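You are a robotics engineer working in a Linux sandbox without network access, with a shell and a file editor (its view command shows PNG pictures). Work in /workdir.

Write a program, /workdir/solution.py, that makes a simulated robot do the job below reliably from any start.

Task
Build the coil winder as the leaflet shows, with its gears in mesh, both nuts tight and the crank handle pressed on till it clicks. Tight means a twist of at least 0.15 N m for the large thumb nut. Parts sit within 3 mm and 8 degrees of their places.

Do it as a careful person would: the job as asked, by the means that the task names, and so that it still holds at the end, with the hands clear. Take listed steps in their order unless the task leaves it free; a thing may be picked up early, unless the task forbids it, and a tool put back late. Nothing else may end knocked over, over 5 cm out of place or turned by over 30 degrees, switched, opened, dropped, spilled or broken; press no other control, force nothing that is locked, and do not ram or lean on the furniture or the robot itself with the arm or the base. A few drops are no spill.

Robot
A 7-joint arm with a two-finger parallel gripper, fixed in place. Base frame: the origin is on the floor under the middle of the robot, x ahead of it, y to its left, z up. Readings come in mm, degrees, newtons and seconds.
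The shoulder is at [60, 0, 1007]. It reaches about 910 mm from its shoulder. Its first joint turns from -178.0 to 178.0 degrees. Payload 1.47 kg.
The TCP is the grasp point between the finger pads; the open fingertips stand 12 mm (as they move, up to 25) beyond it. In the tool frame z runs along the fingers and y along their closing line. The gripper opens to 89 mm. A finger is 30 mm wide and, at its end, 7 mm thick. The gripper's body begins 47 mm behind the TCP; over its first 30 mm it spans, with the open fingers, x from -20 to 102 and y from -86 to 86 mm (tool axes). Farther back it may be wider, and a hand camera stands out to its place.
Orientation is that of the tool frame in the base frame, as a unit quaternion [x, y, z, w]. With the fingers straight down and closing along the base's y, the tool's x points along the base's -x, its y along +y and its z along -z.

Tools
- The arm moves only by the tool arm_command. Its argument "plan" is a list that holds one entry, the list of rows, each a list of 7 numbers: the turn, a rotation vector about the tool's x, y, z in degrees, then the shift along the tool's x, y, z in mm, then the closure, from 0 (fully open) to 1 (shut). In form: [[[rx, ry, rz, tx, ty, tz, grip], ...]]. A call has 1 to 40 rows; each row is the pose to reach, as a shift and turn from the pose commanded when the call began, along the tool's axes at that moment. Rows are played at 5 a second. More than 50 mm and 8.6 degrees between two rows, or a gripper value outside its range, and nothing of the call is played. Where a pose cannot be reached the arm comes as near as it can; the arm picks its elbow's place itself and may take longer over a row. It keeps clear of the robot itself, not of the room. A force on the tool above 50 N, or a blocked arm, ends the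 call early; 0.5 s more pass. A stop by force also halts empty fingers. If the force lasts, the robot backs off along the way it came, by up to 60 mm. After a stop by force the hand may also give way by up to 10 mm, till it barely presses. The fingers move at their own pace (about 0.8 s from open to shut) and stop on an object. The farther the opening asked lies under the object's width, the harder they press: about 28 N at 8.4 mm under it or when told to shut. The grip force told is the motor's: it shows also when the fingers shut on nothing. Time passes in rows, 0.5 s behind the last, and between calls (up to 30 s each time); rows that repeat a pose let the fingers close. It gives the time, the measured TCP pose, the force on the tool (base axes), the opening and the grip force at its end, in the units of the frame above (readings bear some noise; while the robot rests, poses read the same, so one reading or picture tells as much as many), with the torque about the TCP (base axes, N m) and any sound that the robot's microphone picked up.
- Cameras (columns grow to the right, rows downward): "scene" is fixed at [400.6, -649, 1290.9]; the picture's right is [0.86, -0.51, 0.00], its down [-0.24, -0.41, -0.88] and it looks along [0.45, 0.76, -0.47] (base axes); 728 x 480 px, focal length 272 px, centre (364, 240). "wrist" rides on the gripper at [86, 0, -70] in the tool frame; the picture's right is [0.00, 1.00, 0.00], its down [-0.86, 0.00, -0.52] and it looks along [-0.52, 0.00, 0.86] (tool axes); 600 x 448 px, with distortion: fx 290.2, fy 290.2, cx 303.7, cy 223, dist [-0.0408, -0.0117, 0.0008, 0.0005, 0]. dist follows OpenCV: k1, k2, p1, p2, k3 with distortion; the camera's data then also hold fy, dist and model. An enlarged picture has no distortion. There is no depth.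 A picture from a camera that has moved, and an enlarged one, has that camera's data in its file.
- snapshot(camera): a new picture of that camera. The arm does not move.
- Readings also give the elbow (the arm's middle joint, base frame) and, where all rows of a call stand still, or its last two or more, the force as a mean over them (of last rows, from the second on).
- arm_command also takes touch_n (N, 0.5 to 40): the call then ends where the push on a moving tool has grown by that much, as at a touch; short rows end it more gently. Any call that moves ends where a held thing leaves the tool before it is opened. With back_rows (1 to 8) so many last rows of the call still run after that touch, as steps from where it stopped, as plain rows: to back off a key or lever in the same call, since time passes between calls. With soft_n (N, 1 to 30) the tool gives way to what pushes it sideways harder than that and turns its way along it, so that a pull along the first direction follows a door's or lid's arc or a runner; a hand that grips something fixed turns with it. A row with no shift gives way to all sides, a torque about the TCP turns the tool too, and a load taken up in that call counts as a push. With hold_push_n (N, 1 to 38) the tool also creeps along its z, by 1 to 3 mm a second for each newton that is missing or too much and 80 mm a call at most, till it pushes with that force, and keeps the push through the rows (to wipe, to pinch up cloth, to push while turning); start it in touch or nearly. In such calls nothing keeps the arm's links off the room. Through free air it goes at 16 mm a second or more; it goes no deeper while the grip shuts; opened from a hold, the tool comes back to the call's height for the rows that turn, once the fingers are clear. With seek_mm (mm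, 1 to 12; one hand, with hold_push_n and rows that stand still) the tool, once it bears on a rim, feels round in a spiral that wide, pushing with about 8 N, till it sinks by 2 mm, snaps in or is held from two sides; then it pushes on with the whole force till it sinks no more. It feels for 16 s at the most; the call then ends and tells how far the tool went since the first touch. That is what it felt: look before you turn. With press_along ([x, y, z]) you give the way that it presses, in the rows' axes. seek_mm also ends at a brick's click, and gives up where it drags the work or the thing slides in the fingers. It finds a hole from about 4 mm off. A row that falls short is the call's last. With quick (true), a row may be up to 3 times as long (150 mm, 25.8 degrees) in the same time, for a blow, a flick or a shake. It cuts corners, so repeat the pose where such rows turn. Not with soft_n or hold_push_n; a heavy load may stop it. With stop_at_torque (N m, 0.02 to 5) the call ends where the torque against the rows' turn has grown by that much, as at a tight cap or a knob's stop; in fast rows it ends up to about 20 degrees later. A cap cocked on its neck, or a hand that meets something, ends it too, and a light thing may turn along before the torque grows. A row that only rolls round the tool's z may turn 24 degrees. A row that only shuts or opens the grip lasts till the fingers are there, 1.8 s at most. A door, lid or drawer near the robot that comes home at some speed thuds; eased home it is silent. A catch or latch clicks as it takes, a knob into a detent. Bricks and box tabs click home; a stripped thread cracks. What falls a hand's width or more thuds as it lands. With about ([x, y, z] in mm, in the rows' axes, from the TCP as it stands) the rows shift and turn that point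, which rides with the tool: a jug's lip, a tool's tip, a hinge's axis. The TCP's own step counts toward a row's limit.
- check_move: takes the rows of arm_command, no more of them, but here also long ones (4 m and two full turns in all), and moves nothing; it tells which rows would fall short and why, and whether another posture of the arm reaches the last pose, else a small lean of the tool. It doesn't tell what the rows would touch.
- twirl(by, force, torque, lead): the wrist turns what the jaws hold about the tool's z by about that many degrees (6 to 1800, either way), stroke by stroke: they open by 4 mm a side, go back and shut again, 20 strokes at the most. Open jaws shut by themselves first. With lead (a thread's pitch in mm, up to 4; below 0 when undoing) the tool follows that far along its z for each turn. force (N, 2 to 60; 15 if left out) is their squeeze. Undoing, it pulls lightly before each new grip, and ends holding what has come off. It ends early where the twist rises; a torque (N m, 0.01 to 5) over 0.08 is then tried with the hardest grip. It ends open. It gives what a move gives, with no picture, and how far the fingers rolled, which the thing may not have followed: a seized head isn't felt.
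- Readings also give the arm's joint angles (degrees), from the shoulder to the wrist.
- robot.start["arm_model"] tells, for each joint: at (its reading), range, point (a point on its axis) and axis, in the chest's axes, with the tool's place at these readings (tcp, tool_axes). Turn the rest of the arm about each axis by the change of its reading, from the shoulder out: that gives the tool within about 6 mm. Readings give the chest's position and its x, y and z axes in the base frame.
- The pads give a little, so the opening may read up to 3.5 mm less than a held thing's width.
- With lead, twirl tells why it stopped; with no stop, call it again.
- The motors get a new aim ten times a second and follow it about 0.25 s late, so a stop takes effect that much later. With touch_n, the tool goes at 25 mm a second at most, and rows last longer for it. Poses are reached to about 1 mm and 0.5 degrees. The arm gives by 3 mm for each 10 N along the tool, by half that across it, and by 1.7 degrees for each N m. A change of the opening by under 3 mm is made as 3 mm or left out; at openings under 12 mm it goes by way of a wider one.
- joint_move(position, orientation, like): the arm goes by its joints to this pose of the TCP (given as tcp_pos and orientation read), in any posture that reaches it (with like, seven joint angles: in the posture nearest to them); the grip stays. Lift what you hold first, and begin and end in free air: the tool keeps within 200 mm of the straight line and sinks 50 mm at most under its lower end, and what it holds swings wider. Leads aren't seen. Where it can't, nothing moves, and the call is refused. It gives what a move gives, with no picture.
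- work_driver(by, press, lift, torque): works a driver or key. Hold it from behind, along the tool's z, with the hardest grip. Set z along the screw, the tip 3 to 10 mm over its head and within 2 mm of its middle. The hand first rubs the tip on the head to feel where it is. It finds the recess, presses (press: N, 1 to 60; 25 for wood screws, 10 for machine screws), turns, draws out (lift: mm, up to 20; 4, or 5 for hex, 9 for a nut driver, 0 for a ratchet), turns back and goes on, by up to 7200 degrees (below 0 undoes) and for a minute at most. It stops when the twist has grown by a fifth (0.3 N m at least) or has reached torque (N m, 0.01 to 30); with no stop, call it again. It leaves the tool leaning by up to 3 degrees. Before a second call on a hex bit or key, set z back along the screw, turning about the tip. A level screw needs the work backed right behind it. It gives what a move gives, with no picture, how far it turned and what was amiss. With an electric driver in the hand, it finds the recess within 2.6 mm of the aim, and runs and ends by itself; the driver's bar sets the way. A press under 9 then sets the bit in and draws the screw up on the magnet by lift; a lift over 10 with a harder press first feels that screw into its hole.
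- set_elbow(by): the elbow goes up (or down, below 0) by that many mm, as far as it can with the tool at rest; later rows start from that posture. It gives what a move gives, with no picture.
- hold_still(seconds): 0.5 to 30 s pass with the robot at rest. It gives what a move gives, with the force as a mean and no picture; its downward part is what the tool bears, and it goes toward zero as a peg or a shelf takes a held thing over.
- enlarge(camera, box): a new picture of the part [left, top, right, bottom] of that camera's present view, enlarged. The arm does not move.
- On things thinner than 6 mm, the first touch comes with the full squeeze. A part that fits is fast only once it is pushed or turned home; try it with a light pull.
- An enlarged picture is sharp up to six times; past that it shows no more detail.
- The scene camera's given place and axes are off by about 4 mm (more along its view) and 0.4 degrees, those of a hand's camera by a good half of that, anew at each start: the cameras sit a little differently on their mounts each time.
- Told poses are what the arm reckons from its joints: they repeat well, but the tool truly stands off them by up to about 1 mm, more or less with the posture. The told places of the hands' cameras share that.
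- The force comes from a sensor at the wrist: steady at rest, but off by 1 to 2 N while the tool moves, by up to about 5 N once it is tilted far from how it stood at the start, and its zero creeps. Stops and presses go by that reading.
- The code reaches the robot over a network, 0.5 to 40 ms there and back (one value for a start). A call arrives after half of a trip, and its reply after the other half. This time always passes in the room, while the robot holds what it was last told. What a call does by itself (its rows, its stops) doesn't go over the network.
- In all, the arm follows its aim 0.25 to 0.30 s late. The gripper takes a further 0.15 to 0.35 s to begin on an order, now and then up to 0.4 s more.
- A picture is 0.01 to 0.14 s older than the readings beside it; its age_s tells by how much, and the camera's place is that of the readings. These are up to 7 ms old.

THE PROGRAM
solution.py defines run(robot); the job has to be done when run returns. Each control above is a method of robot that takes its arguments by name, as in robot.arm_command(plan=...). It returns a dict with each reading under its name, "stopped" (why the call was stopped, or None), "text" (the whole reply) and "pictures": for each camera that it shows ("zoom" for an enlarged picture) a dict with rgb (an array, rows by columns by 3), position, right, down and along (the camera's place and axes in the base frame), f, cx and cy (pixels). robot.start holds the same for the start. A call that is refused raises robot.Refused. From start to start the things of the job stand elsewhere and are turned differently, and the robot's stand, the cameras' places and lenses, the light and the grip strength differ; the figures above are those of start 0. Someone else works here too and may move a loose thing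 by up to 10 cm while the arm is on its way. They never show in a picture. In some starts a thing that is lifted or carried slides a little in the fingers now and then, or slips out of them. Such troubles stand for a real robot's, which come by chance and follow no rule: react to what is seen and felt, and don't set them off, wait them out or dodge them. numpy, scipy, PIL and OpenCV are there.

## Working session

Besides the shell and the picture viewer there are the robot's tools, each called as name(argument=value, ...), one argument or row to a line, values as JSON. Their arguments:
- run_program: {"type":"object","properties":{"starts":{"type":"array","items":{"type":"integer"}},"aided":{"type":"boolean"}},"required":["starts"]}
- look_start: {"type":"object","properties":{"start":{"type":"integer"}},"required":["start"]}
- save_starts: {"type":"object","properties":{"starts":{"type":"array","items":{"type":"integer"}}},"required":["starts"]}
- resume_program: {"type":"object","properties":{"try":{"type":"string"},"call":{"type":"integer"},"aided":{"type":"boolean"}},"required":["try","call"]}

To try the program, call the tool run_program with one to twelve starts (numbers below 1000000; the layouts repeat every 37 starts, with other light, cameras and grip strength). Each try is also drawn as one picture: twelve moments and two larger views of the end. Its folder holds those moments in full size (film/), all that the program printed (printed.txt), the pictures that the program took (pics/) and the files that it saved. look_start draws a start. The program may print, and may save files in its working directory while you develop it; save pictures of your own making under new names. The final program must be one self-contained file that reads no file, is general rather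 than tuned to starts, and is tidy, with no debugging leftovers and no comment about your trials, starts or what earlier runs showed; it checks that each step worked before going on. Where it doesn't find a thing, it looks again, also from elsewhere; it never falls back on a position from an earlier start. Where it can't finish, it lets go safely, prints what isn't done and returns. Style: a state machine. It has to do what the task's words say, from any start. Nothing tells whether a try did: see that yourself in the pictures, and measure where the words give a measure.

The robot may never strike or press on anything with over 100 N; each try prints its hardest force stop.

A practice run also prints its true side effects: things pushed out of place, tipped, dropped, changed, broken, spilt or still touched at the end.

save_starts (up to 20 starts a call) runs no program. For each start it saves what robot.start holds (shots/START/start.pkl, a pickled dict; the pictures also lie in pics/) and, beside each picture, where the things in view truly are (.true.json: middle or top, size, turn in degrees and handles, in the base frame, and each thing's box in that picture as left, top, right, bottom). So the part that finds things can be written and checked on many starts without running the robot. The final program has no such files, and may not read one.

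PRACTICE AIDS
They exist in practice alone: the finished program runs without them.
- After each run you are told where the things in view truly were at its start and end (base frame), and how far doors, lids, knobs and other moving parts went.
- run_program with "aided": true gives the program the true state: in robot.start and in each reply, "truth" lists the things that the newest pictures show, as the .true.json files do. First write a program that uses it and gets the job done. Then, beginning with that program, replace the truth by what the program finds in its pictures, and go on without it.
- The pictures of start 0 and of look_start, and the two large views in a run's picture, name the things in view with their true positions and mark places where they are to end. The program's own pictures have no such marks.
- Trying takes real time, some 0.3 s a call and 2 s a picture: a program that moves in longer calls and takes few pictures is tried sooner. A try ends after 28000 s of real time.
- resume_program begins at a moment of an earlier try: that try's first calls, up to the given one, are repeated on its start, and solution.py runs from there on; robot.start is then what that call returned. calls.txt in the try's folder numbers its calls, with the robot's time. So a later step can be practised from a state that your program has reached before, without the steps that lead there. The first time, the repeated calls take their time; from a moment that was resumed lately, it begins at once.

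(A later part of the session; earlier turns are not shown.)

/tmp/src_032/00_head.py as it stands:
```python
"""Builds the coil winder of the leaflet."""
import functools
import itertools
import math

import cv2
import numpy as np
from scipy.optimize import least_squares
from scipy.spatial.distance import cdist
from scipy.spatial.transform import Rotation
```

```bash
cd /workdir && cat src/00_head.py src/50_arm.py src/55_fitter.py
```

```text
"""Builds the coil winder of the leaflet.

The kit is described by its shapes. Its parts are found by their colours in the wrist camera's pictures, and measured
by fitting the shapes' edges to enlarged pictures. The state machine Job takes each of STEPS through these states:

    survey -> find_base -> next_step -> locate -> pick -> aim -> insert -> release -> check -> next_step ... -> retire

A part that lies fallen or awkwardly goes pick -> set_down -> locate first, and one that is hemmed in goes
pick -> drag -> locate. A nut goes insert -> screw -> release, the handle check -> press -> check. A state whose
outcome is not seen or felt raises a Setback, which leads to recover, and from there to looking again (inspect, locate,
search_base, refind_base, survey) or, after too many, to give_up.
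"""
import functools
import itertools
import math

import cv2
import numpy as np
from scipy.optimize import least_squares
from scipy.spatial.distance import cdist
from scipy.spatial.transform import Rotation
# ---------------------------------------------------------------- the arm


class Setback(Exception):
    """A step did not work out."""


def resampled(poses, mm, degrees, eased=True):
    """Poses along the way through the given ones (without the first), at most mm and degrees apart."""
    steps = [difference(b, a) for a, b in zip(poses, poses[1:])]
    lengths = [max(np.linalg.norm(s[:3]) / mm, math.degrees(np.linalg.norm(s[3:])) / degrees, 1e-6) for s in steps]
    marks = np.r_[0, np.cumsum(lengths)]
    count = math.ceil(marks[-1] * (1.3 if eased else 1.0))
    shares = np.arange(1, count + 1) / count
    if eased:
        shares = (shares + (1 - np.cos(np.pi * shares)) / 2) / 2
    places = np.minimum(np.interp(shares * marks[-1], marks, np.arange(len(marks))), len(steps) - 1e-9)
    return [nudged(poses[int(place)], steps[int(place)] * (place % 1)) for place in places]


class Arm:
    """Moves the hand and takes pictures, in terms of poses in the base frame."""

    def __init__(self, robot):
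        self.robot = robot
        self.correction = np.eye(4)
        self.grip = 1 - robot.start['gripper_width'] / FULL_OPENING
        self.lens = None
        self.clicked = False
        self._take(robot.start)

    def _take(self, reply, aim=None):
        """Notes a reply; aim, the pose that rows count from, is the measured one unless it is known better."""
        self.reply = reply
        self.clicked |= any(sound in str(reply.get('heard', '')) for sound in ('click', 'snap'))
        self.opening = float(reply['gripper_width'])
        self.tool = pose(Rotation.from_quat(reply['orientation']).as_matrix(), reply['tcp_pos'])
        known = aim is not None and not reply['stopped'] and np.linalg.norm(difference(aim, self.tool)[:3]) < 2.0
        self.aim = nudged(aim, 0.3 * difference(self.tool, aim)) if known else self.tool
        return reply

    @property
    def force(self):
        return np.array(self.reply.get('mean force', self.reply['force']), float)

    @property
    def torque(self):
        """The torque on the hand about the vertical, which a nut's resistance raises."""
        return self.reply['wrist_torque'][2]

    @property
    def flipped(self):
        """Whether the wrist is bent the other way than the planning takes it to be."""
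        angles = self.reply['joint angles']
        return angles[5] < 0 or abs(angles[4]) > 140

    def view(self):
        """The wrist camera's whole picture."""
        self.lens = View(self.robot.snapshot(camera='wrist')['pictures']['wrist'], self.correction, round(self.opening))
        return self.lens

    def zoom(self, centre, radius):
        """An enlarged picture of the ball of this radius about centre."""
        lens = self.lens or self.view()
        x, y, depth = apply(inverse(self.tool @ MOUNT @ self.correction), centre)
        scale, size = lens.f / max(depth, 30.0), np.array([lens.width, lens.height], float)
        half = np.minimum(np.array([1.34, 1.0]) * max(37.0, radius * scale), size / 2)
        middle = np.clip((lens.cx + x * scale, lens.cy + y * scale), half, size - half)
        box = [int(round(v)) for v in np.r_[middle - half, middle + half]]
        picture = self.robot.enlarge(camera='wrist', box=box)['pictures']['zoom']
        return View(picture, self.correction, round(self.opening))

    def zooms(self, kind, T):
        return [self.zoom(apply(T, centre), radius) for centre, radius in kind.spots]

    def rows(self, poses):
        steps = [inverse(self.aim) @ T for T in poses]
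        grip = float(np.clip(self.grip, 0, 1))
        return [[*np.degrees(vector_of(S[:3, :3])).tolist(), *S[:3, 3].tolist(), grip] for S in steps]

    def play(self, poses, **options):
        """Goes through the poses; returns why it stopped early, or None."""
        for first in range(0, len(poses), 40):
            batch = poses[first:first + 40]
            reply = self._take(self.robot.arm_command(plan=[self.rows(batch)], **options), batch[-1])
            if reply['stopped']:
                return reply['stopped']
        return None

    def follow(self, *ways, mm=30.0, degrees=6.0):
        """Goes through free air along each of the ways, a list of poses, slowing down between them."""
        poses, start = [], self.aim
        for way in ways:
            poses += resampled([start] + list(way), mm, degrees)
            start = way[-1]
        stopped = self.play(poses + [start])
        if stopped:
            raise Setback(f'the arm stopped on its way: {stopped}')

    def move(self, *goals, **options):
        self.follow(*([goal] for goal in goals), **options)

    def rise(self, height):
        self.move(shifted(self.aim, height * UP), mm=15.0)

    def settle(self, goal):
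        """Moves to goal, and again if the arm ends far off."""
        for _ in range(2):
            error = difference(goal, self.tool)
            if np.linalg.norm(error[:3]) < 0.8 and math.degrees(np.linalg.norm(error[3:])) < 0.25:
                return
            self.move(goal, mm=15.0)

    def feel(self, goal, newtons, mm):
        """Goes towards goal by mm a row until it touches something; returns whether it did."""
        return self.play(resampled([self.aim, goal], mm, 2.0, eased=False), touch_n=newtons) is not None

    def seek(self, newtons, mm):
        """Presses straight down, feeling round for a way in."""
        self.play([self.aim] * 2, hold_push_n=newtons, seek_mm=mm, press_along=(-self.aim[2, :3]).tolist())

    def open_to(self, opening):
        self.grip = 1 - min(opening, FULL_OPENING) / FULL_OPENING
        self.play([self.aim] * 2)

    def shut(self):
        self.grip = 1.0
        self.play([self.aim] * 2)

    def lift_elbow(self):
        """Brings the elbow back to the top when it has wandered to one side."""
        sideways = direction(heading(wrist_joint(self.tool)) + 90)
        if abs((self.reply['elbow'] - SHOULDER) @ sideways) > 70:
            self._take(self.robot.set_elbow(by=150))

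    def jump(self, goal, like):
        """Goes by the joints, to the posture nearest to like."""
        self._take(self.robot.joint_move(position=goal[:3, 3].tolist(), like=[float(a) for a in like],
                                         orientation=Rotation.from_matrix(goal[:3, :3]).as_quat().tolist()))
# ---------------------------------------------------------------- moving and looking

SURVEY = ((470, -10, 15), (470, 35, 15), (470, 80, 15), (660, 88, 20), (660, 58, 20), (660, 25, 20), (660, -10, 20))
RECOGNISED = 0.56  # the quality of fit from which a loose thing is taken to be the part
TIGHT, AMPLY_TIGHT = 0.18, 0.235  # N m: the least twist that is accepted for a nut, and the one aimed at


def survey_pose(radius, azimuth, lean):
    return hand_at(SHOULDER + radius * direction(azimuth) + 38 * UP, 0, lean)


class Fitter:
    """What is known about the step in hand, and the moves and looks of which the job's states are made."""

    def __init__(self, robot):
        self.robot, self.arm, self.room = robot, Arm(robot), Room()
        self.base_lost = False
        self.begin(STEPS[0])

    def begin(self, step):
        self.step = step
        self.part = None  # the pose in which the step's part was found
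        self.grasp = None
        self.held = None  # the part's pose in the tool frame
        self.seat = None  # the pose that the part is to have
        self.hold = None  # the tool's pose on the part
        self.looks = 0  # how often the part is still to be looked for at its place, if it is missed
        self.torque = 0.0  # what the nut has borne (N m)
        self.rejected = []  # where patches proved not to be the part
        self.setbacks = self.picks = self.surveys = 0
        self.attempts = self.presses = 0  # since the part was last picked

    # ------------------------------------------------------------ moving

    @property
    def kind(self):
        return self.step.kind

    def outline(self):
        """Points of the hand and of what it holds, in the tool frame."""
        points = hand_points(round(self.arm.opening))[0]
        return points if self.held is None else np.r_[points, apply(self.held, self.kind.hull)]

    def stand_high(self):
        """Takes the arm up, and into its usual posture."""
        arm, room = self.arm, self.room
        high = shifted(arm.tool, (1090 - arm.tool[2, 3]) * UP)
        arm.move(room.cleared(high, self.outline(), 0) if room.wall else high)
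        arm.jump(shifted(survey_pose(*SURVEY[0]), 45 * UP), (-10, 0, 0, 110, 0, 55, 0))

    def go(self, goal):
        """Travels over the things on the bench to goal."""
        if self.arm.flipped:
            self.stand_high()
        self.arm.follow(*self.room.route(self.arm.aim, goal, self.outline()))
        self.arm.lift_elbow()

    def handiest(self, poses, costs):
        """The one of these poses at which the held part is best put down."""
        costs = costs + self.room.cost(poses @ inverse(self.held), self.grasp.opening)
        if not np.isfinite(costs.min()):
            self.attempts = math.inf
            raise Setback(f'there is no way to put down the {self.kind.name} as it is held')
        return poses[costs.argmin()]

    def any_rests(self):
        """Poses in which the held part, as it is, may be put on the bench, and their costs."""
        part = self.arm.tool @ self.held
        spots = [] if self.kind is PLATE else free_spots(self.room, self.kind, self.kind.middle(part))
        if not spots:
            return np.array([self.part]), np.zeros(1)
        return (np.concatenate([rests_at(self.kind, spot, part[:3, :3]) for spot, _ in spots]),
                np.repeat([cost for _, cost in spots], len(YAWS)))

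    def put_down(self, rests):
        """Lowers the held part to the bench, by feel alone if it is not seen, lets go and rises."""
        arm, rest = self.arm, self.handiest(*rests)
        self.go(shifted(rest @ inverse(self.held), HOVER * UP))
        doubt = 7 if self.sees_held() else 24
        tool = rest @ inverse(self.held)
        if not arm.feel(shifted(tool, 7 * UP), 6, 5.0):
            arm.feel(shifted(tool, -doubt * UP), 2, 0.8)
        if arm.tool[2, 3] > tool[2, 3] + 2.5:
            arm.feel(shifted(tool, -7 * UP), 5, 0.8)
        arm.open_to(self.grasp.opening)
        self.held = None
        arm.rise(HOVER)

    def tighten(self, sweep):
        """Grips the nut and turns it in small steps while it resists; returns the most twist that it bore."""
        arm, zero, torques = self.arm, self.arm.torque, []
        arm.shut()
        if arm.opening < NUT.width - 5:
            raise Setback('the nut is not between the fingers')
        while len(torques) < 3 or max(torques[-3:]) > 0.05 and len(torques) < min(sweep, 100) // 3:
            arm.play([spun(arm.aim, -3.0, self.seat[:3, 3])])
            torques.append(arm.torque - zero)
            if torques[-1] > AMPLY_TIGHT:
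                break
        return max(torques)

    def overlook_base(self):
        """Goes high over the base, to another place each time."""
        middle, turns = self.room.base[:3, 3], self.setbacks + self.surveys
        back = (60 + 10 * (turns % 4)) * direction(heading(middle - SHOULDER) + (0, 40, -40)[turns % 3])
        self.go(self.room.cleared(hand_at(middle + 220 * UP - back, 0, 20), self.outline(), 0))

    def viewpoint(self, foot):
        """A tool pose at which the open hand would be about the part standing at foot, turned unlike it is now."""
        kind, room = self.kind, self.room
        tools = np.concatenate([around(foot, YAWS) @ standing_hold(kind, lean, kind.floor) for lean in (0, 15, 30, 45)])
        twist, lean = hand_angles(tools)
        costs = room.cost(tools, round(self.arm.opening)) + (lean / 20) ** 2
        costs += 2 * (np.abs(wrap(twist - hand_angles(self.arm.tool)[0])) < 40)
        return room.cleared(tools[costs.argmin()], self.outline(), room.ceiling())

    def lookout(self, seat):
        """A tool pose near seat from which the held part does not hide its place."""
        room, step, tool = self.room, self.step, seat @ inverse(self.held)
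        probes = apply(seat, list(itertools.product((-12, 0, 12), (-12, 0, 12), (0, step.tip - step.seat))))
        raised = shifted(tool, (room.ceiling() - seat[2, 3]) * UP)
        eye, back, options = MOUNT[:3, 3], inverse(self.held), [(99.0, raised)]
        for reach, angle in itertools.product((25, 40, 55, 70), range(0, 360, 30)):
            T = shifted(raised, reach * direction(angle))
            if stretch(T) < LONGEST + 4 and room.wall_clearance(apply(T, self.outline())).min() > 10:
                local = apply(inverse(T), probes)
                hidden = finger_shape(round(self.arm.opening)).hides(local, eye, 1.0)
                hidden |= step.kind.shape.hides(apply(back, local), apply(back, eye), 1.0)
                local = apply(inverse(MOUNT), local)
                hidden |= (np.abs(local[:, :2] / local[:, 2:]) > (0.95, 0.7)).any(1)
                options.append((10 * hidden.mean() + apart(apply(T, eye), seat[:3, 3]) / 80 + reach / 100, T))
        return min(options, key=lambda option: option[0])[1]

    # ------------------------------------------------------------ looking

    def load(self):
        """What the hand holds, as a list of (shape, pose)."""
        return [] if self.held is None else [(self.kind.shape, self.arm.tool @ self.held)]

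    def screens(self):
        """The step's part as it may hide the base: in the hand, or let go at its place."""
        return self.load() or ([(self.kind.shape, self.seat)] if self.looks > 0 else [])

    def glance(self):
        """Looks at the bench, and renews the patches that are in good view; returns the view and its patches."""
        room, view = self.room, self.arm.view()
        others = room.things() + self.load()
        seen = find_blobs(view, room.wall, others)

        def in_view(blob):
            rim = blob.centre + np.array([(blob.length / 2 + 8) * direction(a) for a in range(0, 360, 45)])
            near = apart(blob.centre, view.eye) < 1.3 * (view.eye[2] - BENCH_Z)
            alone = all(b.distance(blob.centre) > 12 for b in seen
                        if b.colour not in (blob.colour, 'black') or b.colour == blob.colour and b.doubt > 2)
            return near and alone and view.inside(view.project(rim)).all() and view.unhidden(rim, others).all()

        room.blobs = merge_blobs(seen + [blob for blob in room.blobs if not in_view(blob)])
        return view, seen

    def candidates(self, blobs):
        """Those of the patches that may be the step's part, the likeliest first."""
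        kind = self.kind

        def unlikeness(blob):
            astray = apart(blob.centre, self.room.base[:3, 3]) / 400 + 2 * (self.room.wall.gap(blob.centre) < 25)
            return 2 * abs(math.log(blob.area / kind.area)) + astray

        def possible(blob):
            near = apart(blob.centre, self.room.base[:3, 3]) < 600 and apart(blob.centre, SHOULDER) < 900
            new = all(apart(blob.centre, place) > 15 for place in self.rejected)
            return near and new and blob.colour == kind.colour and 0.2 < blob.area / kind.area < 2.5

        return sorted(filter(possible, blobs), key=unlikeness)

    def measure_loose(self, view, blob):
        """Measures the step's part on the bench, about where the patch blob is."""
        kind, others, place = self.kind, self.room.things(), blob.centre
        if kind is PLATE:
            return fit_plate(view, blob, others)
        close = self.arm.zoom(place + kind.height / 2 * UP, kind.spots[0][1] + 8)
        fits = [fit_standing([close], kind, upright(place), others, 10, 1.0)]
        if kind.plain:
            fits += [fit_fallen(close, kind, place, tilt, others) for tilt in kind.tilts
                     if fits[0].quality < 0.8 or tilt == 180]
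        fits = [fit for fit in fits if has_colour(view, kind, fit.T)] or [Fit(upright(place))]
        return max(fits, key=lambda fit: fit.quality - 0.08 * max(abs(kind.lowest(fit.T) - place[2]), 1))

    def measure_all_round(self, place):
        """Measures the step's part near place by its outline from three sides."""
        arm, room, kind = self.arm, self.room, self.kind
        views, blobs = [], []
        for twist in (-120, 0, 120):
            self.go(room.cleared(hand_at(place + 110 * UP, twist, 0), self.outline(), room.ceiling()))
            views.append(arm.zoom(place + kind.height / 2 * UP, kind.spots[0][1] + 25))
            seen = self.candidates(find_blobs(views[-1], room.wall, room.alike(kind), place[2]))
            if not seen:
                return Fit(upright(place))
            blobs.append(min(seen, key=lambda blob: apart(blob.centre, place)))
        fit = fit_outlines(views, blobs, kind)
        if tilt_of(fit.T) < 20:
            return fit_turned(views, kind, fit.T, (2, 2, 2, 4, 4, 4), room.things())
        return fit

    def identify(self, expected, view, seen):
        """The pose of the step's part at the patch expected, or None; seen are the patches of a view from near by."""
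        kind = self.kind
        near = self.candidates([blob for blob in seen if blob.distance(expected.centre) < 20])
        for blob in [blob for blob in near if blob.doubt < 2][:1] + [expected]:
            fit = self.measure_loose(view, blob)
            if fit.quality >= RECOGNISED:
                return fit.T
        if near and kind.colour in HUES and kind is not PLATE:
            fit = self.measure_all_round(expected.centre)
        return fit.T if fit.quality >= RECOGNISED else None

    def edges_known(self):
        """Whether the part can be measured by its edges: how a fallen one is turned about its axis is not known."""
        return not self.kind.period or tilt_of(self.part) < 20

    def sees_held(self):
        """Measures the part between the fingers; returns whether it is seen there."""
        if not self.edges_known():
            return True
        views = self.arm.zooms(self.kind, self.arm.tool @ self.held)
        fit = fit_held(views, self.kind, views[0].tool @ self.held)
        if fit.quality >= self.kind.good:
            self.held = self.kind.spun_like(inverse(views[0].tool) @ fit.T, self.held)
        return fit.quality >= self.kind.good

    def measure_held(self):
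        if not self.sees_held():
            self.attempts += 1
            raise Setback(f'the {self.kind.name} is not seen between the fingers')

    def seen_on_base(self, fit, name):
        """The pose that was measured for the base or something on it, unless that was not there."""
        if fit.quality < 0.4:
            self.base_lost = True
            raise Setback(f'the {name} is not seen where it was')
        return fit.T

    def track_base(self, reach=8, turn_reach=3):
        """Measures the base anew, since it stands loose."""
        room = self.room
        fit = fit_assembly(self.arm.view(), room.assembly(), room.base, self.screens(), reach, turn_reach)
        room.base = self.seen_on_base(fit, 'base')

    def measure_pins(self):
        """Measures the pins or studs that the held part is to go on."""
        room, step = self.room, self.step
        places = (-STUD, 0, STUD) if step.kind is PLATE else (step.x,)
        views = [self.arm.zoom(apply(room.base, (x, 0, (step.seat + step.tip) / 2)), 28) for x in places]
        others = room.things()[1:] + self.load()
        T = search(views, BASE, [room.base], others, 0.5, *slides(3, 0.5))
        fit = refine(views, BASE, T, (1, 1, 0.2, 0.01, 0.01, 0.3 if step.kind is PLATE else 0.05), others, FINE)
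        T = self.seen_on_base(fit, f'place of the {step.kind.name}')
        room.base = upright(T[:3, 3], yaw_of(T))

    def measure_mate(self):
        """Measures how the part's mate is turned and, if that carries it, where it is."""
        room, mate = self.room, self.step.mate
        kind, known, carries = mate.kind, room.fitted[mate], mate.x == self.step.x
        radius = 20 if carries and kind is not WHEEL else 34
        view = self.arm.zoom(apply(room.base @ known, (0, 0, kind.height - 6)), radius)
        fit = fit_standing([view], kind, room.base @ known, room.things(mate) + self.load(), 2, 0.2)
        T = self.seen_on_base(fit, kind.name)
        if carries:
            room.base = shifted(room.base, (T[:3, 3] - apply(room.base, known[:3, 3])) * (1, 1, 0))
        room.fitted[mate] = upright(known[:3, 3], yaw_of(inverse(room.base) @ T))

    def over_seat(self):
        """How far the held part is above its seat."""
        return (self.arm.tool @ self.held)[2, 3] - self.seat[2, 3]
```

```bash
cd /workdir && cat src/60_job.py
```

```text
# ---------------------------------------------------------------- the job

MOST_SETBACKS, MOST_PICKS, MOST_SURVEYS = 9, 12, 3  # for each step
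MOST_SNAGS = 2  # of the fingers on their way to a part, before it is drawn clear
MOST_ATTEMPTS = 3  # to fit a part, before it is put down and taken anew
SEATED = 1.4  # how far over its seat a part may seem to be when it bears on it
HARDEST_PRESS = 47.0  # N


class Job(Fitter):
    """The state machine: each state is a method that returns the next one, or None at the end."""

    def advance(self, state):
        """Runs a state; a refused call and a fit that degenerates are setbacks like any other."""
        try:
            return state()
        except (Setback, self.robot.Refused, ValueError) as trouble:
            print(f'setback: {trouble}')
            self.setbacks += 1
            if state in (self.give_up, self.retire):
                return self.retire if state == self.give_up else None
            return self.recover if self.setbacks <= MOST_SETBACKS else self.give_up

    # ------------------------------------------------------------ states: finding and fetching

    def survey(self):
        """Looks over the whole bench from high up, from other places each time."""
        arm, room = self.arm, self.room
        arm.grip = 0.0
        self.stand_high()
        views = []
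        for radius, azimuth, lean in SURVEY:
            arm.move(survey_pose(radius - 25 * self.surveys, azimuth + (0, 12, -12)[self.surveys % 3], lean))
            views.append(arm.view())
        if self.surveys:
            self.rejected = []
        self.surveys += 1
        room.wall = room.wall or find_wall(views)
        room.blobs = merge_blobs([blob for view in views for blob in find_blobs(view, room.wall, room.things())])
        return self.find_base if room.base is None else self.locate

    def find_base(self):
        """Measures the base, and with it how the camera sits on the hand."""
        arm, room = self.arm, self.room
        for guess in base_guesses(room.blobs):
            middle = apply(guess, (0, 0, 20))
            tool = room.cleared(hand_at(middle + 90 * UP, 0, 0), np.array([135 * direction(a) for a in YAWS]), 0)
            over = max(0.0, stretch(tool) - LONGEST + 15)
            position = tool[:3, 3] - over * direction(heading(middle - SHOULDER))
            views = []
            for twist in (-110, 0, 110):
                self.go(hand_at(position, twist, 0))
                views.append(arm.zoom(middle, 65))
            correction, fit = calibrate(views, guess)
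            if fit.quality > 0.6:
                arm.correction, room.base = correction, upright(fit.T[:3, 3], yaw_of(fit.T))
                return self.next_step
        return self.survey if self.surveys < MOST_SURVEYS else self.give_up

    def refind_base(self):
        """Looks for the base from high up, after it has been moved."""
        self.overlook_base()
        self.track_base(120, 40)
        self.base_lost = False
        return self.recover

    def next_step(self):
        """Begins the first of the steps that are not done."""
        left = [step for step in STEPS if step not in self.room.fitted]
        if not left:
            print('the coil winder is built')
            return self.retire
        self.begin(left[0])
        return self.locate

    def locate(self):
        """Goes over the likeliest patch and measures the part there."""
        arm, room, kind = self.arm, self.room, self.kind
        blobs = self.candidates(room.loose())
        if not blobs and self.surveys >= MOST_SURVEYS:
            return self.give_up
        if not blobs:
            return self.search_base if self.picks else self.survey
        expected = blobs[0]
        arm.grip = 1 - (kind.width + PLAY) / FULL_OPENING
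        grasp = direct_grasp(room, self.step, upright(expected.centre + 12 * UP * (kind is PLATE)))
        self.go(shifted(grasp.tool, HOVER * UP) if grasp.cost < 12 else self.viewpoint(expected.centre + HOVER * UP))
        self.part = self.identify(expected, *self.glance())
        if self.part is None:
            self.rejected.append(expected.centre)
            return self.locate
        return self.pick

    def search_base(self):
        """Looks whether the part has fallen onto the base, and measures it there."""
        arm, room, kind = self.arm, self.room, self.kind
        self.overlook_base()
        self.track_base()
        view = arm.zoom(room.base[:3, 3] + 20 * UP, 125)
        blobs = [blob for level in room.levels() for blob in find_blobs(view, room.wall, room.alike(kind), level)
                 if room.over_base(blob.centre)]
        for blob in self.candidates(blobs)[:4]:
            self.go(self.viewpoint(blob.centre + HOVER * UP))
            view = arm.view()
            self.part = self.identify(blob, view, find_blobs(view, room.wall, room.alike(kind), blob.centre[2]))
            if self.part is not None:
                return self.pick
        return self.survey

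    def pick(self):
        """Takes the part and lifts it."""
        arm, room, kind = self.arm, self.room, self.kind
        self.picks, self.attempts, self.presses = self.picks + 1, 0, 0
        if self.picks > MOST_PICKS:
            return self.give_up
        grasp = self.grasp = choose_grasp(room, self.step, self.part)
        if grasp.tool is None or len(room.snags) >= MOST_SNAGS:
            return self.drag
        arm.grip = 1 - grasp.opening / FULL_OPENING
        self.go(shifted(grasp.tool, HOVER * UP))
        if arm.feel(grasp.tool, 6, 5.0):
            room.snags.append(grasp.tool)
            raise Setback(f'the fingers met something on their way to the {kind.name}')
        arm.settle(grasp.tool)
        held = inverse(arm.tool) @ self.part
        if self.edges_known():
            views = arm.zooms(kind, self.part)
            slant = 2 if tilt_of(self.part) > 1 else 0.01
            fit = refine(views, kind.shape, self.part, (1, 1, 1, slant, slant, 2 if kind.period else slant), (), FINE)
            if fit.quality < 0.7 * kind.good:
                raise Setback(f'the {kind.name} is no longer there')
            held = kind.spun_like(inverse(views[0].tool) @ fit.T, held)
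        arm.shut()
        if not -4.5 < arm.opening - grasp.width < 2:
            raise Setback(f'the fingers did not close on the {kind.name}')
        self.held, room.snags = shifted(held, (0, -kind.middle(held)[1], 0)), []
        room.blobs = [b for b in room.blobs if b.colour != kind.colour or b.distance(kind.middle(self.part)) > 3]
        self.rejected += [blob.centre for blob in self.candidates(room.loose())]
        arm.rise(HOVER)
        self.measure_held()
        return self.aim if grasp.rests is None else self.set_down

    def drag(self):
        """Draws a part that is hemmed in into the open, under the shut fingertips."""
        arm, room, kind = self.arm, self.room, self.kind
        room.snags = []
        tool, shift = way_out(room, kind, self.part)
        if tool is None:
            self.rejected.append(kind.middle(self.part))
            raise Setback(f'there is no way to take the {kind.name}')
        arm.grip = 1.0
        self.go(shifted(tool, HOVER * UP))
        if not arm.feel(shifted(tool, 7 * UP), 6, 5.0) and arm.feel(shifted(tool, -5 * UP), 2.5, 0.8):
            arm.move(shifted(arm.aim, -1.2 * UP))
            arm.feel(shifted(arm.aim, shift), 12, 4.0)
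        arm.rise(HOVER)
        arm.open_to(kind.width + PLAY)
        self.glance()
        return self.locate

    def set_down(self):
        """Puts the part on a free spot, to take it anew."""
        self.put_down(self.grasp.rests)
        self.glance()
        return self.locate

    # ------------------------------------------------------------ states: fitting

    def aim(self):
        """Brings the part to just over its place."""
        arm, room, step = self.arm, self.room, self.step
        seat = self.handiest(*room.seats(step))
        if step.kind is NUT:
            tools, cost = stroke(room, seat[:3, 3], inverse(self.held))
            seat = tools[0] @ self.held if np.isfinite(cost) else seat
        self.seat, self.hold, self.looks = seat, inverse(self.held), 1
        self.go(self.lookout(seat))
        self.measure_held()
        self.track_base()
        if not step.mate or step.mate.x != step.x:
            self.measure_pins()
        if step.mate:
            self.measure_mate()
        self.seat = room.seat_like(step, seat)
        tool = self.seat @ inverse(self.held)
        arm.move(shifted(tool, (arm.aim[2, 3] - tool[2, 3]) * UP), shifted(tool, (step.tip - step.seat + 7) * UP))
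        self.measure_held()
        self.hold = inverse(self.held)
        arm.settle(shifted(self.seat @ self.hold, (step.tip - step.seat + 2) * UP))
        return self.insert

    def insert(self):
        """Lowers the part onto its seat; a nut as far as its thread, the handle as far as it goes lightly."""
        arm = self.arm
        slack = {NUT: 6.2, HANDLE: 5.0}.get(self.kind, SEATED)
        arm.clicked = False
        self.attempts += 1
        for tries, newtons in enumerate((4.5, 11, 11, 14)):
            if tries > 1:
                arm.seek(10, 2)
            arm.feel(shifted(arm.aim, -(self.over_seat() + 1 + newtons / 3) * UP), newtons, 1.5 if tries == 0 else 1.0)
            if self.over_seat() > slack:
                self.measure_held()
            if self.over_seat() < slack:
                return self.screw if self.kind is NUT else self.release
        raise Setback(f'the {self.kind.name} stops {self.over_seat():.1f} mm over its seat')

    def screw(self):
        """Runs the nut down its stud, stroke by stroke, until it is tight."""
        arm, turned, height = self.arm, 0.0, 1.0
        tools = stroke(self.room, self.seat[:3, 3], self.hold)[0]
        if len(tools) < 5:
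            raise Setback('there is no room to turn the nut')

        def reached():
            return int(np.argmax([np.trace(T[:3, :3].T @ arm.tool[:3, :3]) for T in tools]))

        if self.held is None:
            self.go(shifted(tools[0], 45 * UP))
            arm.feel(shifted(tools[0], height * UP), 6, 3.0)
            arm.shut()
        else:
            height = self.over_seat() - 0.5
        while turned < 9 * 360:
            first = reached()
            sinking = np.linspace(height, height - 7.5 * (len(tools) - first) / 360 - 0.4, len(tools) - first)
            arm.play([shifted(T, z * UP) for T, z in zip(tools[first:], sinking)], stop_at_torque=0.12)
            turned += max(7.5 * (reached() - first), 60)
            arm.open_to(release_opening(NUT))
            self.held, height = None, 1.0
            arm.play([shifted(T, height * UP) for T in [*tools[reached()::-3], tools[0], tools[0]]], quick=True)
            self.torque = self.tighten(7.5 * (len(tools) - 1))
            if self.torque >= TIGHT:
                print(f'{self.step.name} is tight at {self.torque:.2f} N m')
                return self.release
        raise Setback('the nut does not come tight')

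    def release(self):
        """Lets go of the part at its place, and rises."""
        self.arm.open_to(release_opening(self.kind))
        self.held, self.looks = None, 3
        self.arm.rise(45)
        return self.check

    def inspect(self):
        """Takes the camera to the part's place."""
        self.go(self.viewpoint(self.seat[:3, 3] + 45 * UP))
        return self.check

    def check(self):
        """Looks whether the part is at its place, and how high."""
        arm, room, step, kind = self.arm, self.room, self.step, self.kind
        room.fitted.pop(step, None)
        self.track_base()
        seat = room.seat_like(step, self.seat)
        axle = apply(room.base, (step.x, 0, 0))
        seats = [spun(seat, turned, axle) for turned in ((0, -6, 6, -12, 12, -18, 18) if kind is HANDLE else (0,))]
        fit = fit_on_pin(arm.zooms(kind, seat), kind, seats, step.tip - step.seat, room.things())
        over = fit.T[2, 3] - seat[2, 3]
        if fit.quality < kind.good:
            self.looks -= 1
            raise Setback(f'the {kind.name} is not seen at its place')
        seat = self.seat = shifted(fit.T, -over * UP) if kind is HANDLE else seat
        if kind is NUT and self.torque < TIGHT and over < 5.5:
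            return self.screw
        if over > (5.5 if kind is HANDLE else 2.6) or self.presses > 1 and not arm.clicked:
            self.part = upright(fit.T[:3, 3], yaw_of(fit.T))
            return self.pick
        room.fitted[step] = upright(apply(inverse(room.base), seat[:3, 3]), yaw_of(inverse(room.base) @ fit.T))
        return self.press if kind is HANDLE and not arm.clicked else self.next_step

    def press(self):
        """Presses on the handle with the shut fingertips, harder and harder until it clicks."""
        arm, tool = self.arm, pressing_pose(self.room, apply(self.seat, (0, 0, HANDLE.height)))
        arm.grip, self.presses = 1.0, self.presses + 1
        self.go(shifted(tool, 22 * UP))
        zero, pushed = arm.force[2], np.zeros(3)
        if not arm.feel(shifted(tool, -9 * UP), 4, 1.5):
            raise Setback('the handle is not felt on its pin')
        while not arm.clicked and arm.force[2] - zero < HARDEST_PRESS and pushed[2] > -70:
            step = np.r_[tool[:2, 3] - arm.tool[:2, 3], -3.5]
            if arm.play([shifted(arm.aim, step * k / 4) for k in (1, 2, 3, 4, 4)]):
                break
            pushed += step
        arm.move(shifted(arm.aim, -pushed), shifted(arm.aim, 35 * UP - pushed), mm=15.0)
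        if not arm.clicked:
            raise Setback('the handle does not click')
        print('the handle has clicked home')
        arm.open_to(release_opening(HANDLE))
        return self.check

    # ------------------------------------------------------------ states: when things go wrong, and the end

    def recover(self):
        """Backs off after a setback, and decides how to go on."""
        arm, room = self.arm, self.room
        if self.held is not None and arm.opening < self.grasp.width - 6:
            self.held = None
        if self.held is None:
            arm.open_to(max(arm.opening, self.grasp.width + SNUG_PLAY if self.grasp else 0))
        arm.rise(max(0.0, room.ceiling() - apply(arm.tool, self.outline())[:, 2].min()))
        if room.base is None:
            return self.survey
        if self.base_lost:
            return self.refind_base
        if self.held is not None:
            if self.attempts >= MOST_ATTEMPTS:
                self.grasp.rests, self.looks = self.any_rests(), 0
            return self.aim if self.grasp.rests is None else self.set_down
        self.robot.hold_still(seconds=2)
        self.glance()
        return self.inspect if self.looks > 0 else self.locate

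    def give_up(self):
        """Says what is left undone, and puts down what is held."""
        print('not done:', '; '.join(step.name for step in STEPS[STEPS.index(self.step):]))
        if self.held is not None:
            self.put_down(self.any_rests())
        return self.retire

    def retire(self):
        """Takes the hand well clear of the work."""
        arm = self.arm
        arm.open_to(arm.opening + 6)
        self.held = None
        arm.rise(30)
        if self.room.base is not None:
            self.overlook_base()


def run(robot):
    job = Job(robot)
    state = job.survey
    while state:
        state = job.advance(state)
```

```bash
cd /workdir && cat src/40_room.py src/45_grasps.py
```

```text
# ---------------------------------------------------------------- where the hand can go

SHOULDER = np.array([60.0, 0.0, 1007.0])
LONGEST = 643.0  # from the shoulder to the wrist joint, a little short of the straight arm
# the most that a thing of each colour stands over the bench
HEIGHTS = {'red': 26, 'orange': 45, 'yellow': 33, 'teal': 22, 'blue': 32, 'purple': 12, 'white': 26, 'black': 18}
HOVER = 65.0  # how far over a grasp the hand looks before it goes down


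def wrist_joint(tools):
    """From the shoulder to the wrist joint, which lies 76 mm beside the tool's axis; for one pose or many."""
    axis = tools[..., :3, 2]
    offset = tools[..., :3, 3] - 247 * axis - SHOULDER
    beside = offset - (offset * axis).sum(-1, keepdims=True) * axis
    return offset - 76 * beside / np.linalg.norm(beside, axis=-1, keepdims=True)


def stretch(tools):
    return np.linalg.norm(wrist_joint(tools), axis=-1)


def wrist_bend(tools):
    """About how far the tool is bent down or aside from the forearm, with the elbow up; the wrist flips below 0."""
    wrist = wrist_joint(tools)
    length, flat = np.linalg.norm(wrist, axis=-1), np.linalg.norm(wrist[..., :2], axis=-1)
    corner = np.arccos(np.clip((351.2 ** 2 + length ** 2 - 297.7 ** 2) / (2 * 351.2 * length), -1, 1))
    slope = np.arctan2(wrist[..., 2], flat) - corner - math.radians(12.7)
    outward = (wrist[..., :2] * tools[..., :2, 2]).sum(-1) / flat
    aside = np.arccos(np.minimum(np.hypot(outward, tools[..., 2, 2]), 1))
    down = slope + np.pi / 2 - np.arctan2(outward, -tools[..., 2, 2])
    return np.degrees(down * np.cos(aside) + 0.45 * aside)


def hand_angles(tools):
    """The camera's direction, counted from straight away from the robot, and the lean."""
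    outward = tools[..., :2, 3] - SHOULDER[:2]
    yaw = np.arctan2(tools[..., 1, 1], tools[..., 0, 1]) + np.pi / 2
    lean = np.arctan2(tools[..., 0, 2] * np.cos(yaw) + tools[..., 1, 2] * np.sin(yaw), -tools[..., 2, 2])
    return wrap(np.degrees(yaw - np.arctan2(outward[..., 1], outward[..., 0]))), np.degrees(lean)


def hand_at(position, twist, lean):
    """The tool pose at position that has these hand angles."""
    return pose(hand_rotation(heading(position - SHOULDER) + twist, lean), position)


def carried(tools, points):
    """Points of the tool frame, in the base frame for each of many tool poses."""
    return points @ tools[..., :3, :3].swapaxes(-1, -2) + tools[..., None, :3, 3]


def shortfall(clearance, wanted, least):
    """A cost that is 0 with the wanted clearance, 1 with the least, and endless below that."""
    return np.where(clearance < least, np.inf, (np.maximum(wanted - clearance, 0) / (wanted - least)) ** 2)


class Room:
    """What is known to stand about.

    fitted holds each fitted part's pose on the base, snags the tool poses that proved to be blocked.
    """

    def __init__(self):
        self.wall = None
        self.blobs = []
        self.base = None
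        self.fitted = {}
        self.snags = []

    def things(self, without=None):
        """The base and what is fitted to it, as (shape, pose)."""
        if self.base is None:
            return []
        return [(BASE, self.base)] + [(step.kind.shape, self.base @ T)
                                      for step, T in self.fitted.items() if step is not without]

    def alike(self, kind):
        """What has the colour of this kind among the base's spots and fitted parts, as (shape, pose)."""
        spots = [(Shape().cylinder(15, 12, 13, x), self.base) for colour, x in SPOTS.items() if colour == kind.colour]
        return spots + [(step.kind.shape, self.base @ T) for step, T in self.fitted.items()
                        if step.kind.colour == kind.colour]

    def levels(self):
        """The heights of the base's top and, once it is fitted, of the plate's."""
        return [BENCH_Z + 12] + [BENCH_Z + step.seat + PLATE.height for step in self.fitted if step.kind is PLATE]

    def assembly(self):
        """The base and what is fitted to it as one shape, without what depends on how the parts are turned."""
        shape = Shape().include(BASE, np.zeros(3)).rectangle(105.5, 44.5, 12, 100).rectangle(106, 45, 0.3)
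        for step, T in self.fitted.items():
            shape.include(step.kind.rough, T[:3, 3])
        return shape

    def ceiling(self):
        """A height that is well over everything on the bench."""
        return BENCH_Z + 15 + max([51] + [T[2, 3] + step.kind.height for step, T in self.fitted.items()])

    def over_base(self, point):
        return self.base is not None and (np.abs(apply(inverse(self.base), point)[:2]) < (112, 50)).all()

    def loose(self):
        """The patches that are not the base or on it."""
        return [blob for blob in self.blobs if not self.over_base(blob.centre)]

    def clearance(self, points, own):
        """How far the points are from the base, what is on it, and the patches other than the one at own."""
        return np.min([gap for shape, T in self.things() for gap in shape.clearances(apply(inverse(T), points))] +
                      [blob.distance(points) for blob in self.loose() if blob.distance(own) > 3], axis=0)

    def wall_clearance(self, points):
        """How far the points are in front of the leaflets, which lean back from their feet."""
        height = points[..., 2] - BENCH_Z
        recess = np.minimum(0.25 * height, 0.72 * (LEAFLET_TOP - points[..., 2]))
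        return np.where(points[..., 2] < LEAFLET_TOP + 25, self.wall.gap(points) + np.maximum(recess, 0), 999.0)

    def cost(self, tools, opening, own=None):
        """How awkward each of the tool poses is, coming from above; endless where it cannot be.

        own is a point on the part that is being taken, which is no obstacle.
        """
        tools = np.asarray(tools)
        raised = pose(None, HOVER * UP) @ tools
        twist, lean = hand_angles(tools)
        cost = shortfall(LONGEST - stretch(tools), 25, 0) + shortfall(LONGEST + 4 - stretch(raised), 10, 0)
        cost += shortfall(145 - np.abs(twist), 130, 0) + np.minimum((lean * np.sin(np.radians(twist)) / 25) ** 2, 2.5)
        cost += 6 * shortfall(wrist_bend(tools), 26, 6)
        for snag in self.snags:
            cost += 8 * (np.abs(tools - snag) < (0.3, 0.3, 0.3, 6)).all((1, 2))
        possible = np.isfinite(cost)
        local, pad = hand_points(opening)
        points = carried(tools[possible], local)
        to_wall = np.minimum(self.wall_clearance(points), self.wall_clearance(points + HOVER * UP))
        crowding = 2 * shortfall((to_wall - pad).min(1), 25, 3)
        crowding += shortfall((points[..., 2] - pad - BENCH_Z).min(1), 0.6, 0.5)
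        for shape, T in self.things():
            for clearance in shape.clearances(apply(inverse(T), points)):
                crowding += shortfall((clearance - pad).min(1), 6, 0.5)
        for blob in self.loose():
            if own is None or blob.distance(own) > 3:
                height = 18 if blob.length > 150 else HEIGHTS[blob.colour]
                clearance = np.maximum(blob.distance(points), points[..., 2] - BENCH_Z - height) - pad
                crowding += 4 * (np.maximum(8 - clearance.min(1), 0) / 10) ** 3
        cost[possible] += crowding
        return cost

    def cleared(self, tool, points, floor):
        """The tool pose, shifted until these points of its frame are above floor and off the wall, in reach."""
        tool = shifted(tool, max(0.0, floor - apply(tool, points)[:, 2].min()) * UP)
        for _ in range(12):
            short = 15 - self.wall_clearance(apply(tool, points)).min()
            tool = shifted(tool, -max(short, 0.0) * self.wall.normal)
            over = stretch(tool) - LONGEST - 4
            if over <= 0:
                break
            tool = shifted(tool, -(over + 0.5) * direction(heading(tool[:3, 3] - SHOULDER)))
        return tool

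    def route(self, start, goal, points):
        """Ways from start to goal for the hand and its load: up, across, and down."""
        floor = self.ceiling()
        ends = [shifted(T, max(0.0, floor - apply(T, points)[:, 2].min()) * UP) for T in (start, goal)]
        first, last = (np.r_[T[:3, 3], hand_angles(T)] for T in ends)
        count = 2 + int(max(np.linalg.norm((last - first)[:3]) / 40, np.abs(last - first)[3:].max() / 8))
        across = []
        for *position, twist, lean in np.linspace(first, last, count + 1)[1:-1]:
            tools = [hand_at(np.array(position), twist, share * lean) for share in np.linspace(1, 0, 11)]
            across.append(self.cleared(next((T for T in tools if wrist_bend(T) > 12), tools[-1]), points, floor))
        return [ends[0]], across + [ends[1]], [goal]

    def seats(self, step):
        """The poses in which the step's part fits at its place, and a cost for each."""
        kind, foot = step.kind, np.array([step.x, 0.0, step.seat])
        mate = self.fitted.get(step.mate)
        if kind is PLATE:
            yaws = np.array([0.0, 180.0])
        elif kind in (TEAL, YELLOW):
            yaws = np.arange(0, 360, 30.0) - yaw_of(mate) * 26 / 12
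        elif kind in (WHEEL, BOBBIN):
            yaws = np.arange(0, 360, 60.0) + yaw_of(mate)
        else:
            yaws = np.arange(0, 360, 10.0)
        if kind is HANDLE:
            foot = apply(mate, (CRANK, 0, 12))
        unlike_leaflet = {ORANGE: 0.3 * (yaws % 60 > 0), WHEEL: np.abs(wrap(yaws - 180)) / 100}.get(kind, 0 * yaws)
        return np.array([self.base @ upright(foot, yaw) for yaw in yaws]), unlike_leaflet

    def seat_like(self, step, T):
        """The one of the step's seats that is turned most like T."""
        return min(self.seats(step)[0], key=lambda seat: abs(wrap(yaw_of(seat) - yaw_of(T))))
# ---------------------------------------------------------------- choosing grasps

YAWS = np.arange(0, 360, 10.0)
LEANS = (-32, -25, -12, 0, 15, 30, 45, 58, 65)  # farther either way, the camera or the wrist meets the bench


class Grasp:
    """A tool pose at which to take a part across width, with the fingers opened wider by play.

    With rests (poses, and a cost for each), the part is set down at one of them and taken anew.
    """

    def __init__(self, cost=np.inf, tool=None, width=0, play=PLAY, rests=None):
        self.cost, self.tool, self.width, self.play, self.rests = cost, tool, width, play, rests
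        self.opening = round(width + play)


def cost_of(grasp):
    return grasp.cost


def standing_hold(kind, lean, floor, along=0.0, roll=0.0):
    """The tool's pose on a standing part that has the camera on its +x side, with the fingertips at floor."""
    rotation = turn('x', roll) @ hand_rotation(0, lean)
    height = floor + 8 * math.cos(math.radians(lean)) + 15 * abs(math.sin(math.radians(lean)))
    along += math.copysign(np.clip(0.4 * (abs(lean) - 15), 0, 7), lean)  # keeps the part on the pads' lower corner
    return pose(rotation, (along, 0, height) - rotation @ (0, 0, tip_reach(kind.width) - 8))


def around(foot, yaws):
    """Upright poses at foot, one for each of the yaws."""
    return np.array([upright(foot, yaw) for yaw in yaws])


def standing_grasps(room, kind, T, leans, hemmed_in=False):
    """For each way to hold the part standing at T: the hold, the play, the tool poses and their costs."""
    foot, floor, yaws, variants = T[:3, 3], kind.floor, YAWS, [(0, 0, PLAY)]
    if kind is PLATE:
        floor, yaws = max(floor, BENCH_Z + 1.2 - foot[2]), np.array([0, 180])
        variants = list(itertools.product((0, -8, 8, -16, 16), (0, -5, 5, -9, 9, -13, 13), [PLAY]))
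    elif hemmed_in:
        variants += [(along, 0, SNUG_PLAY) for along in (0, -9, 9)]
    for lean, (along, roll, play) in itertools.product(leans, variants):
        if kind is PLATE or along * lean <= 0 or abs(lean) <= 15:
            hold = standing_hold(kind, lean, floor, along, roll)
            tools = T @ around((0, 0, 0), yaws) @ hold
            awkwardness = (lean / 12) ** 2 + (along / 8) ** 2 + (roll / 5) ** 2 + (PLAY - play) / 5
            yield hold, play, tools, room.cost(tools, round(kind.width + play), foot) + awkwardness


def release_opening(kind):
    return round(kind.width + 9)


def stroke(room, foot, hold):
    """The tool poses of the longest clockwise turn of a nut at foot, and a cost for it."""
    yaws = heading(foot - SHOULDER) - heading(hold[:3, 1]) - 90 + np.arange(135, -136, -7.5)
    tools = around(foot, yaws) @ hold
    costs = room.cost(tools, release_opening(NUT))
    runs = [list(run) for free, run in itertools.groupby(range(len(yaws)), lambda k: costs[k] < 9) if free]
    run = max(runs, key=len, default=[])
    return tools[run], (costs[run].mean() / 2 + 40 / len(run) if len(run) > 4 else np.inf)


def direct_grasp(room, step, T):
    """The best grasp of the part standing at T with which it can also be put in its place."""
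    kind, best = step.kind, Grasp()
    seats, seat_costs = room.seats(step)
    foot, turns = seats[0, :3, 3], np.array([yaw_of(seat) - yaw_of(T) for seat in seats])
    for hold, _, tools, costs in standing_grasps(room, kind, T, (0, 4, 8, 12, 16, 20, -5, -10, -15, 25, 30, 35, 40)):
        if costs.min() >= best.cost:
            continue
        if kind is NUT:
            at_place = np.full(72, stroke(room, foot, hold)[1])
        else:
            at_place = room.cost(around(foot, np.arange(0, 360, 5.0)) @ hold, release_opening(kind))
        for tool, cost in zip(tools, costs):
            yaws = heading(tool[:3, 1]) + 90 + turns
            cost += (at_place[np.round(yaws / 5).astype(int) % 72] + seat_costs).min()
            if cost < best.cost:
                best = Grasp(cost, tool, kind.width)
    return best


def free_spots(room, kind, point):
    """Clear places on the bench for the part that is now at point, near it or the base, with a cost for each."""
    sideways = np.cross(UP, room.wall.normal)
    ends = sorted([point @ sideways, room.base[:3, 3] @ sideways])
    spots = np.array([(room.wall.distance - gap) * room.wall.normal + s * sideways + BENCH_Z * UP
                      for gap in range(90, 300, 20) for s in np.arange(ends[0] - 160, ends[1] + 161, 20)])
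    radius = np.linalg.norm(spots[:, :2] - SHOULDER[:2], axis=1)
    costs = shortfall(room.clearance(spots, point) - kind.radius, 45, 15) + shortfall(715 - radius, 40, 0)
    costs += shortfall(radius, 520, 380) + shortfall(room.wall.gap(spots), 140, 60)
    costs += np.linalg.norm(spots - point, axis=1) / 300
    chosen = []
    for k in np.argsort(costs):
        if np.isfinite(costs[k]) and all(apart(spots[k], spot) > 35 for spot, _ in chosen):
            chosen.append((spots[k], costs[k]))
    return chosen[:16]


def rests_at(kind, spot, rotation):
    """The poses in which a part with this rotation, however spun, touches the bench at spot."""
    return np.array([kind.resting(spot, turn('z', yaw) @ rotation) for yaw in YAWS])


def best_rest(room, kind, T, options, sequel=None):
    """The best of the options, each a Grasp of the part at T and the tool's rotation for setting it down.

    sequel gives for poses of the part the cost of going on from there.
    """
    best, middle = Grasp(), kind.middle(T)
    spots = free_spots(room, kind, middle)
    for grasp, rotation in sorted(options, key=lambda option: option[0].cost):
        for spot, spot_cost in spots:
            if grasp.cost + spot_cost < best.cost:
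                hold = inverse(T) @ grasp.tool
                rests = rests_at(kind, spot, rotation @ hold[:3, :3].T)
                later = sequel(rests) if sequel else np.zeros(len(rests))
                cost = grasp.cost + spot_cost + (later + room.cost(rests @ hold, grasp.opening, middle)).min()
                if cost < best.cost:
                    best = Grasp(cost, grasp.tool, grasp.width, grasp.play, (rests, later))
    return best


def fetching_grasp(room, kind, T):
    """The best grasp of the part standing at T with which it can be set down in the open, within easy reach."""
    grasps = standing_grasps(room, kind, T, (0, 10, 20, 25, 30, 35, 40, 45, -10, -20), hemmed_in=True)
    options = [(Grasp(costs.min(), tools[costs.argmin()], kind.width, play), hold[:3, :3])
               for hold, play, tools, costs in grasps]
    return best_rest(room, kind, T, options)


def girth_grasps(kind, T, rotation, turned, cost=0.0):
    """Grasps with this rotation that have the widest girth of the part at T between the pads, the best first.

    The fingertips keep off the bench, also once the part has been turned by the rotation turned.
    """
    girth = np.unique([z for _, _, radius, z0, z1 in kind.rough.cylinders if radius > kind.radius - 1.1
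                       for z in range(math.ceil(z0), math.ceil(z1))]) + 0.5 - kind.height / 2
    middles = np.array(list(itertools.product(range(-34, 35), [0], range(-34, 35))), float)
    points = middles[:, None] + girth[:, None] * (T[:3, 2] @ rotation)
    depth = np.minimum(15 - np.abs(points[..., 0]), 14 - np.abs(points[..., 2] + 14))
    overlap = np.minimum(np.clip(depth / 5, 0, 1).sum(1), 14) - 0.01 * np.linalg.norm(middles + 10 * UP, axis=1)
    for R, margin in ((np.eye(3), 1.0), (turned, 2.0)):
        up, lowest = (R @ rotation)[2], ((kind.hull - kind.height / 2 * UP) @ (R @ T[:3, :3])[2]).min()
        overlap[-15 * abs(up[0]) - middles @ up - lowest < margin] = 0
    grasps = []
    for offset in (0, -4, 4, -8, 8, -12, 12):
        row = overlap * (middles[:, 0] == middles[overlap.argmax(), 0] + offset)
        position = kind.middle(T) - rotation @ (middles[row.argmax()] + tip_reach(2 * kind.radius) * UP)
        grasps += [Grasp(cost + 8 / row.max() + abs(offset) / 8 + (PLAY - play) / 5, pose(rotation, position),
                         2 * kind.radius, play) for play in (PLAY, SNUG_PLAY) if row.max() > 0.7]
    return sorted(grasps, key=cost_of)


def righting_grasps(kind, T):
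    """Sets of like grasps of the fallen part at T, each with the tool's rotation for setting it down.

    That has it so nearly upright that it settles on its foot, or on its side if it is upside down.
    """
    tilt, towards = tilt_of(T), heading(T[:3, 2])
    steady = 0.55 * math.degrees(math.atan2(kind.radius, kind.height / 2))
    for side, lean in itertools.product((1, -1), LEANS):
        rotation = hand_rotation(towards + 90 - 90 * side, lean)
        most = LEANS[-1] - lean if side > 0 else lean - LEANS[0]
        lefts = [max(tilt - most, 60)] if tilt > 130 else [left for left in (0, steady / 2, steady) if left < tilt]
        for left in lefts:
            if tilt - left < most + 0.5 and left < 111:
                turned = rotation_of(math.radians(left - tilt) * direction(towards + 90))
                cost = max(left - 90, 0) / 4 if tilt > 130 else 5 * (left / steady) ** 2
                yield girth_grasps(kind, T, rotation, turned, cost), turned @ rotation


def shifting_grasps(kind, T):
    """Sets of like grasps with which the fallen part at T can be carried as it is: by its girth, or by its ends."""
    towards = heading(T[:3, 2])
    for side, lean in itertools.product((0, 180), LEANS[1:-2]):
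        yield girth_grasps(kind, T, hand_rotation(towards + side, lean), np.eye(3))
    if kind.plain and abs(tilt_of(T) - 90) < 10:
        middle = kind.middle(T) + (1.5 + tip_reach(kind.height) - kind.radius) * UP
        for side in (90, -90):
            rotation, across = hand_rotation(towards + side), direction(towards + 90)
            yield [Grasp(3 + (abs(along) + PLAY - play) / 5, pose(rotation, middle + along * across), kind.height, play)
                   for along in (0, -10, 10) for play in (PLAY, SNUG_PLAY)]


def fallen_grasp(room, kind, T):
    """The best grasp of the fallen part at T with which it can be righted, or else be laid down more handily."""
    middle = kind.middle(T)
    ends = [T, kind.reversed(T)] if kind.two_ended else [T]
    rightings = [(grasps, rotation) for end in ends for grasps, rotation in righting_grasps(kind, end) if grasps]
    easiest = sorted((grasps[0] for grasps, _ in rightings), key=cost_of)[:6]

    def freest(grasps):
        best = Grasp()
        for grasp in grasps:
            if grasp.cost < best.cost:
                tools = [spun(grasp.tool, yaw, middle) for yaw in (YAWS if tilt_of(T) > 175 else [0])]
                costs = grasp.cost + room.cost(tools, grasp.opening, middle)
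                best = min(best, Grasp(costs.min(), tools[costs.argmin()], grasp.width, grasp.play), key=cost_of)
        return best

    def sequel(rests):
        return 14 + np.min([grasp.cost + room.cost(rests @ inverse(T) @ grasp.tool, grasp.opening, middle)
                            for grasp in easiest], axis=0)

    best = best_rest(room, kind, T, [(freest(grasps), rotation) for grasps, rotation in rightings])
    if best.cost > 20 and easiest:
        shiftings = [grasp for grasp in sorted(map(freest, shifting_grasps(kind, T)), key=cost_of)[:3] if grasp.width]
        shifting = best_rest(room, kind, T, [(grasp, grasp.tool[:3, :3]) for grasp in shiftings], sequel)
        best = min(best, shifting, key=cost_of)
    return best


def choose_grasp(room, step, T):
    """How to take the step's part at T: straight to its place if that is handy, or else to a rest on the bench."""
    if tilt_of(T) > 20:
        return fallen_grasp(room, step.kind, T)
    grasp = direct_grasp(room, step, T)
    if grasp.cost > 12:
        fetch = fetching_grasp(room, step.kind, T)
        if fetch.rests and fetch.cost + 8 + direct_grasp(room, step, fetch.rests[0][0]).cost < grasp.cost:
            return fetch
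    return grasp


def pressing_pose(room, point):
    """The best pose in which the shut fingertips rest on the point."""
    holds = [pose(hand_rotation(0, lean)) @ pose(None, (0, 0, -tip_reach(0))) for lean in (0, 3, 6, 9, 12, 16)]
    tools = np.concatenate([around(point, YAWS) @ hold for hold in holds])
    costs = room.cost(pose(None, 12 * UP) @ tools, 14) + (hand_angles(tools)[1] / 6) ** 2
    return tools[costs.argmin()]


def way_out(room, kind, T):
    """A tool pose with the shut fingertips on top of the part at T, or None, and the shift that draws it clear."""
    hull, middle = apply(T, kind.hull), kind.middle(T)
    top = hull[hull[:, 2] > hull[:, 2].max() - 1].mean(0)
    shifts = np.array([40 * direction(yaw) for yaw in YAWS])
    paths = np.r_[middle[:2], top[2]] + shifts[:, None] * [[0.25], [0.5], [1.0]]
    gap = room.wall.gap(paths)
    freedom = np.sqrt(np.clip([room.clearance(paths, middle), gap - 10, BENCH_DEPTH - gap - 10], 0, 60))
    shift, holds = shifts[freedom.sum((0, 2)).argmax()], []
    for lean, roll in itertools.product((-25, -12, 0, 12, 25, 35), (-25, -12, 0, 12, 25)):
        rotation = turn('x', roll) @ hand_rotation(0, lean)
        corners = apply(pose(rotation), list(itertools.product((-15, 15), (-7, 7), [tip_reach(0)])))
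        holds.append(pose(rotation, -corners[corners[:, 2] < corners[:, 2].min() + 1].mean(0)))
    tools = np.concatenate([around(top, YAWS) @ hold for hold in holds])
    costs = sum(room.cost(pose(None, share * shift) @ tools, 0, middle) for share in (0, 0.5, 1))
    costs += 40 * (1 + tools[:, 2, 2])
    return tools[costs.argmin()] if np.isfinite(costs.min()) else None, shift
```

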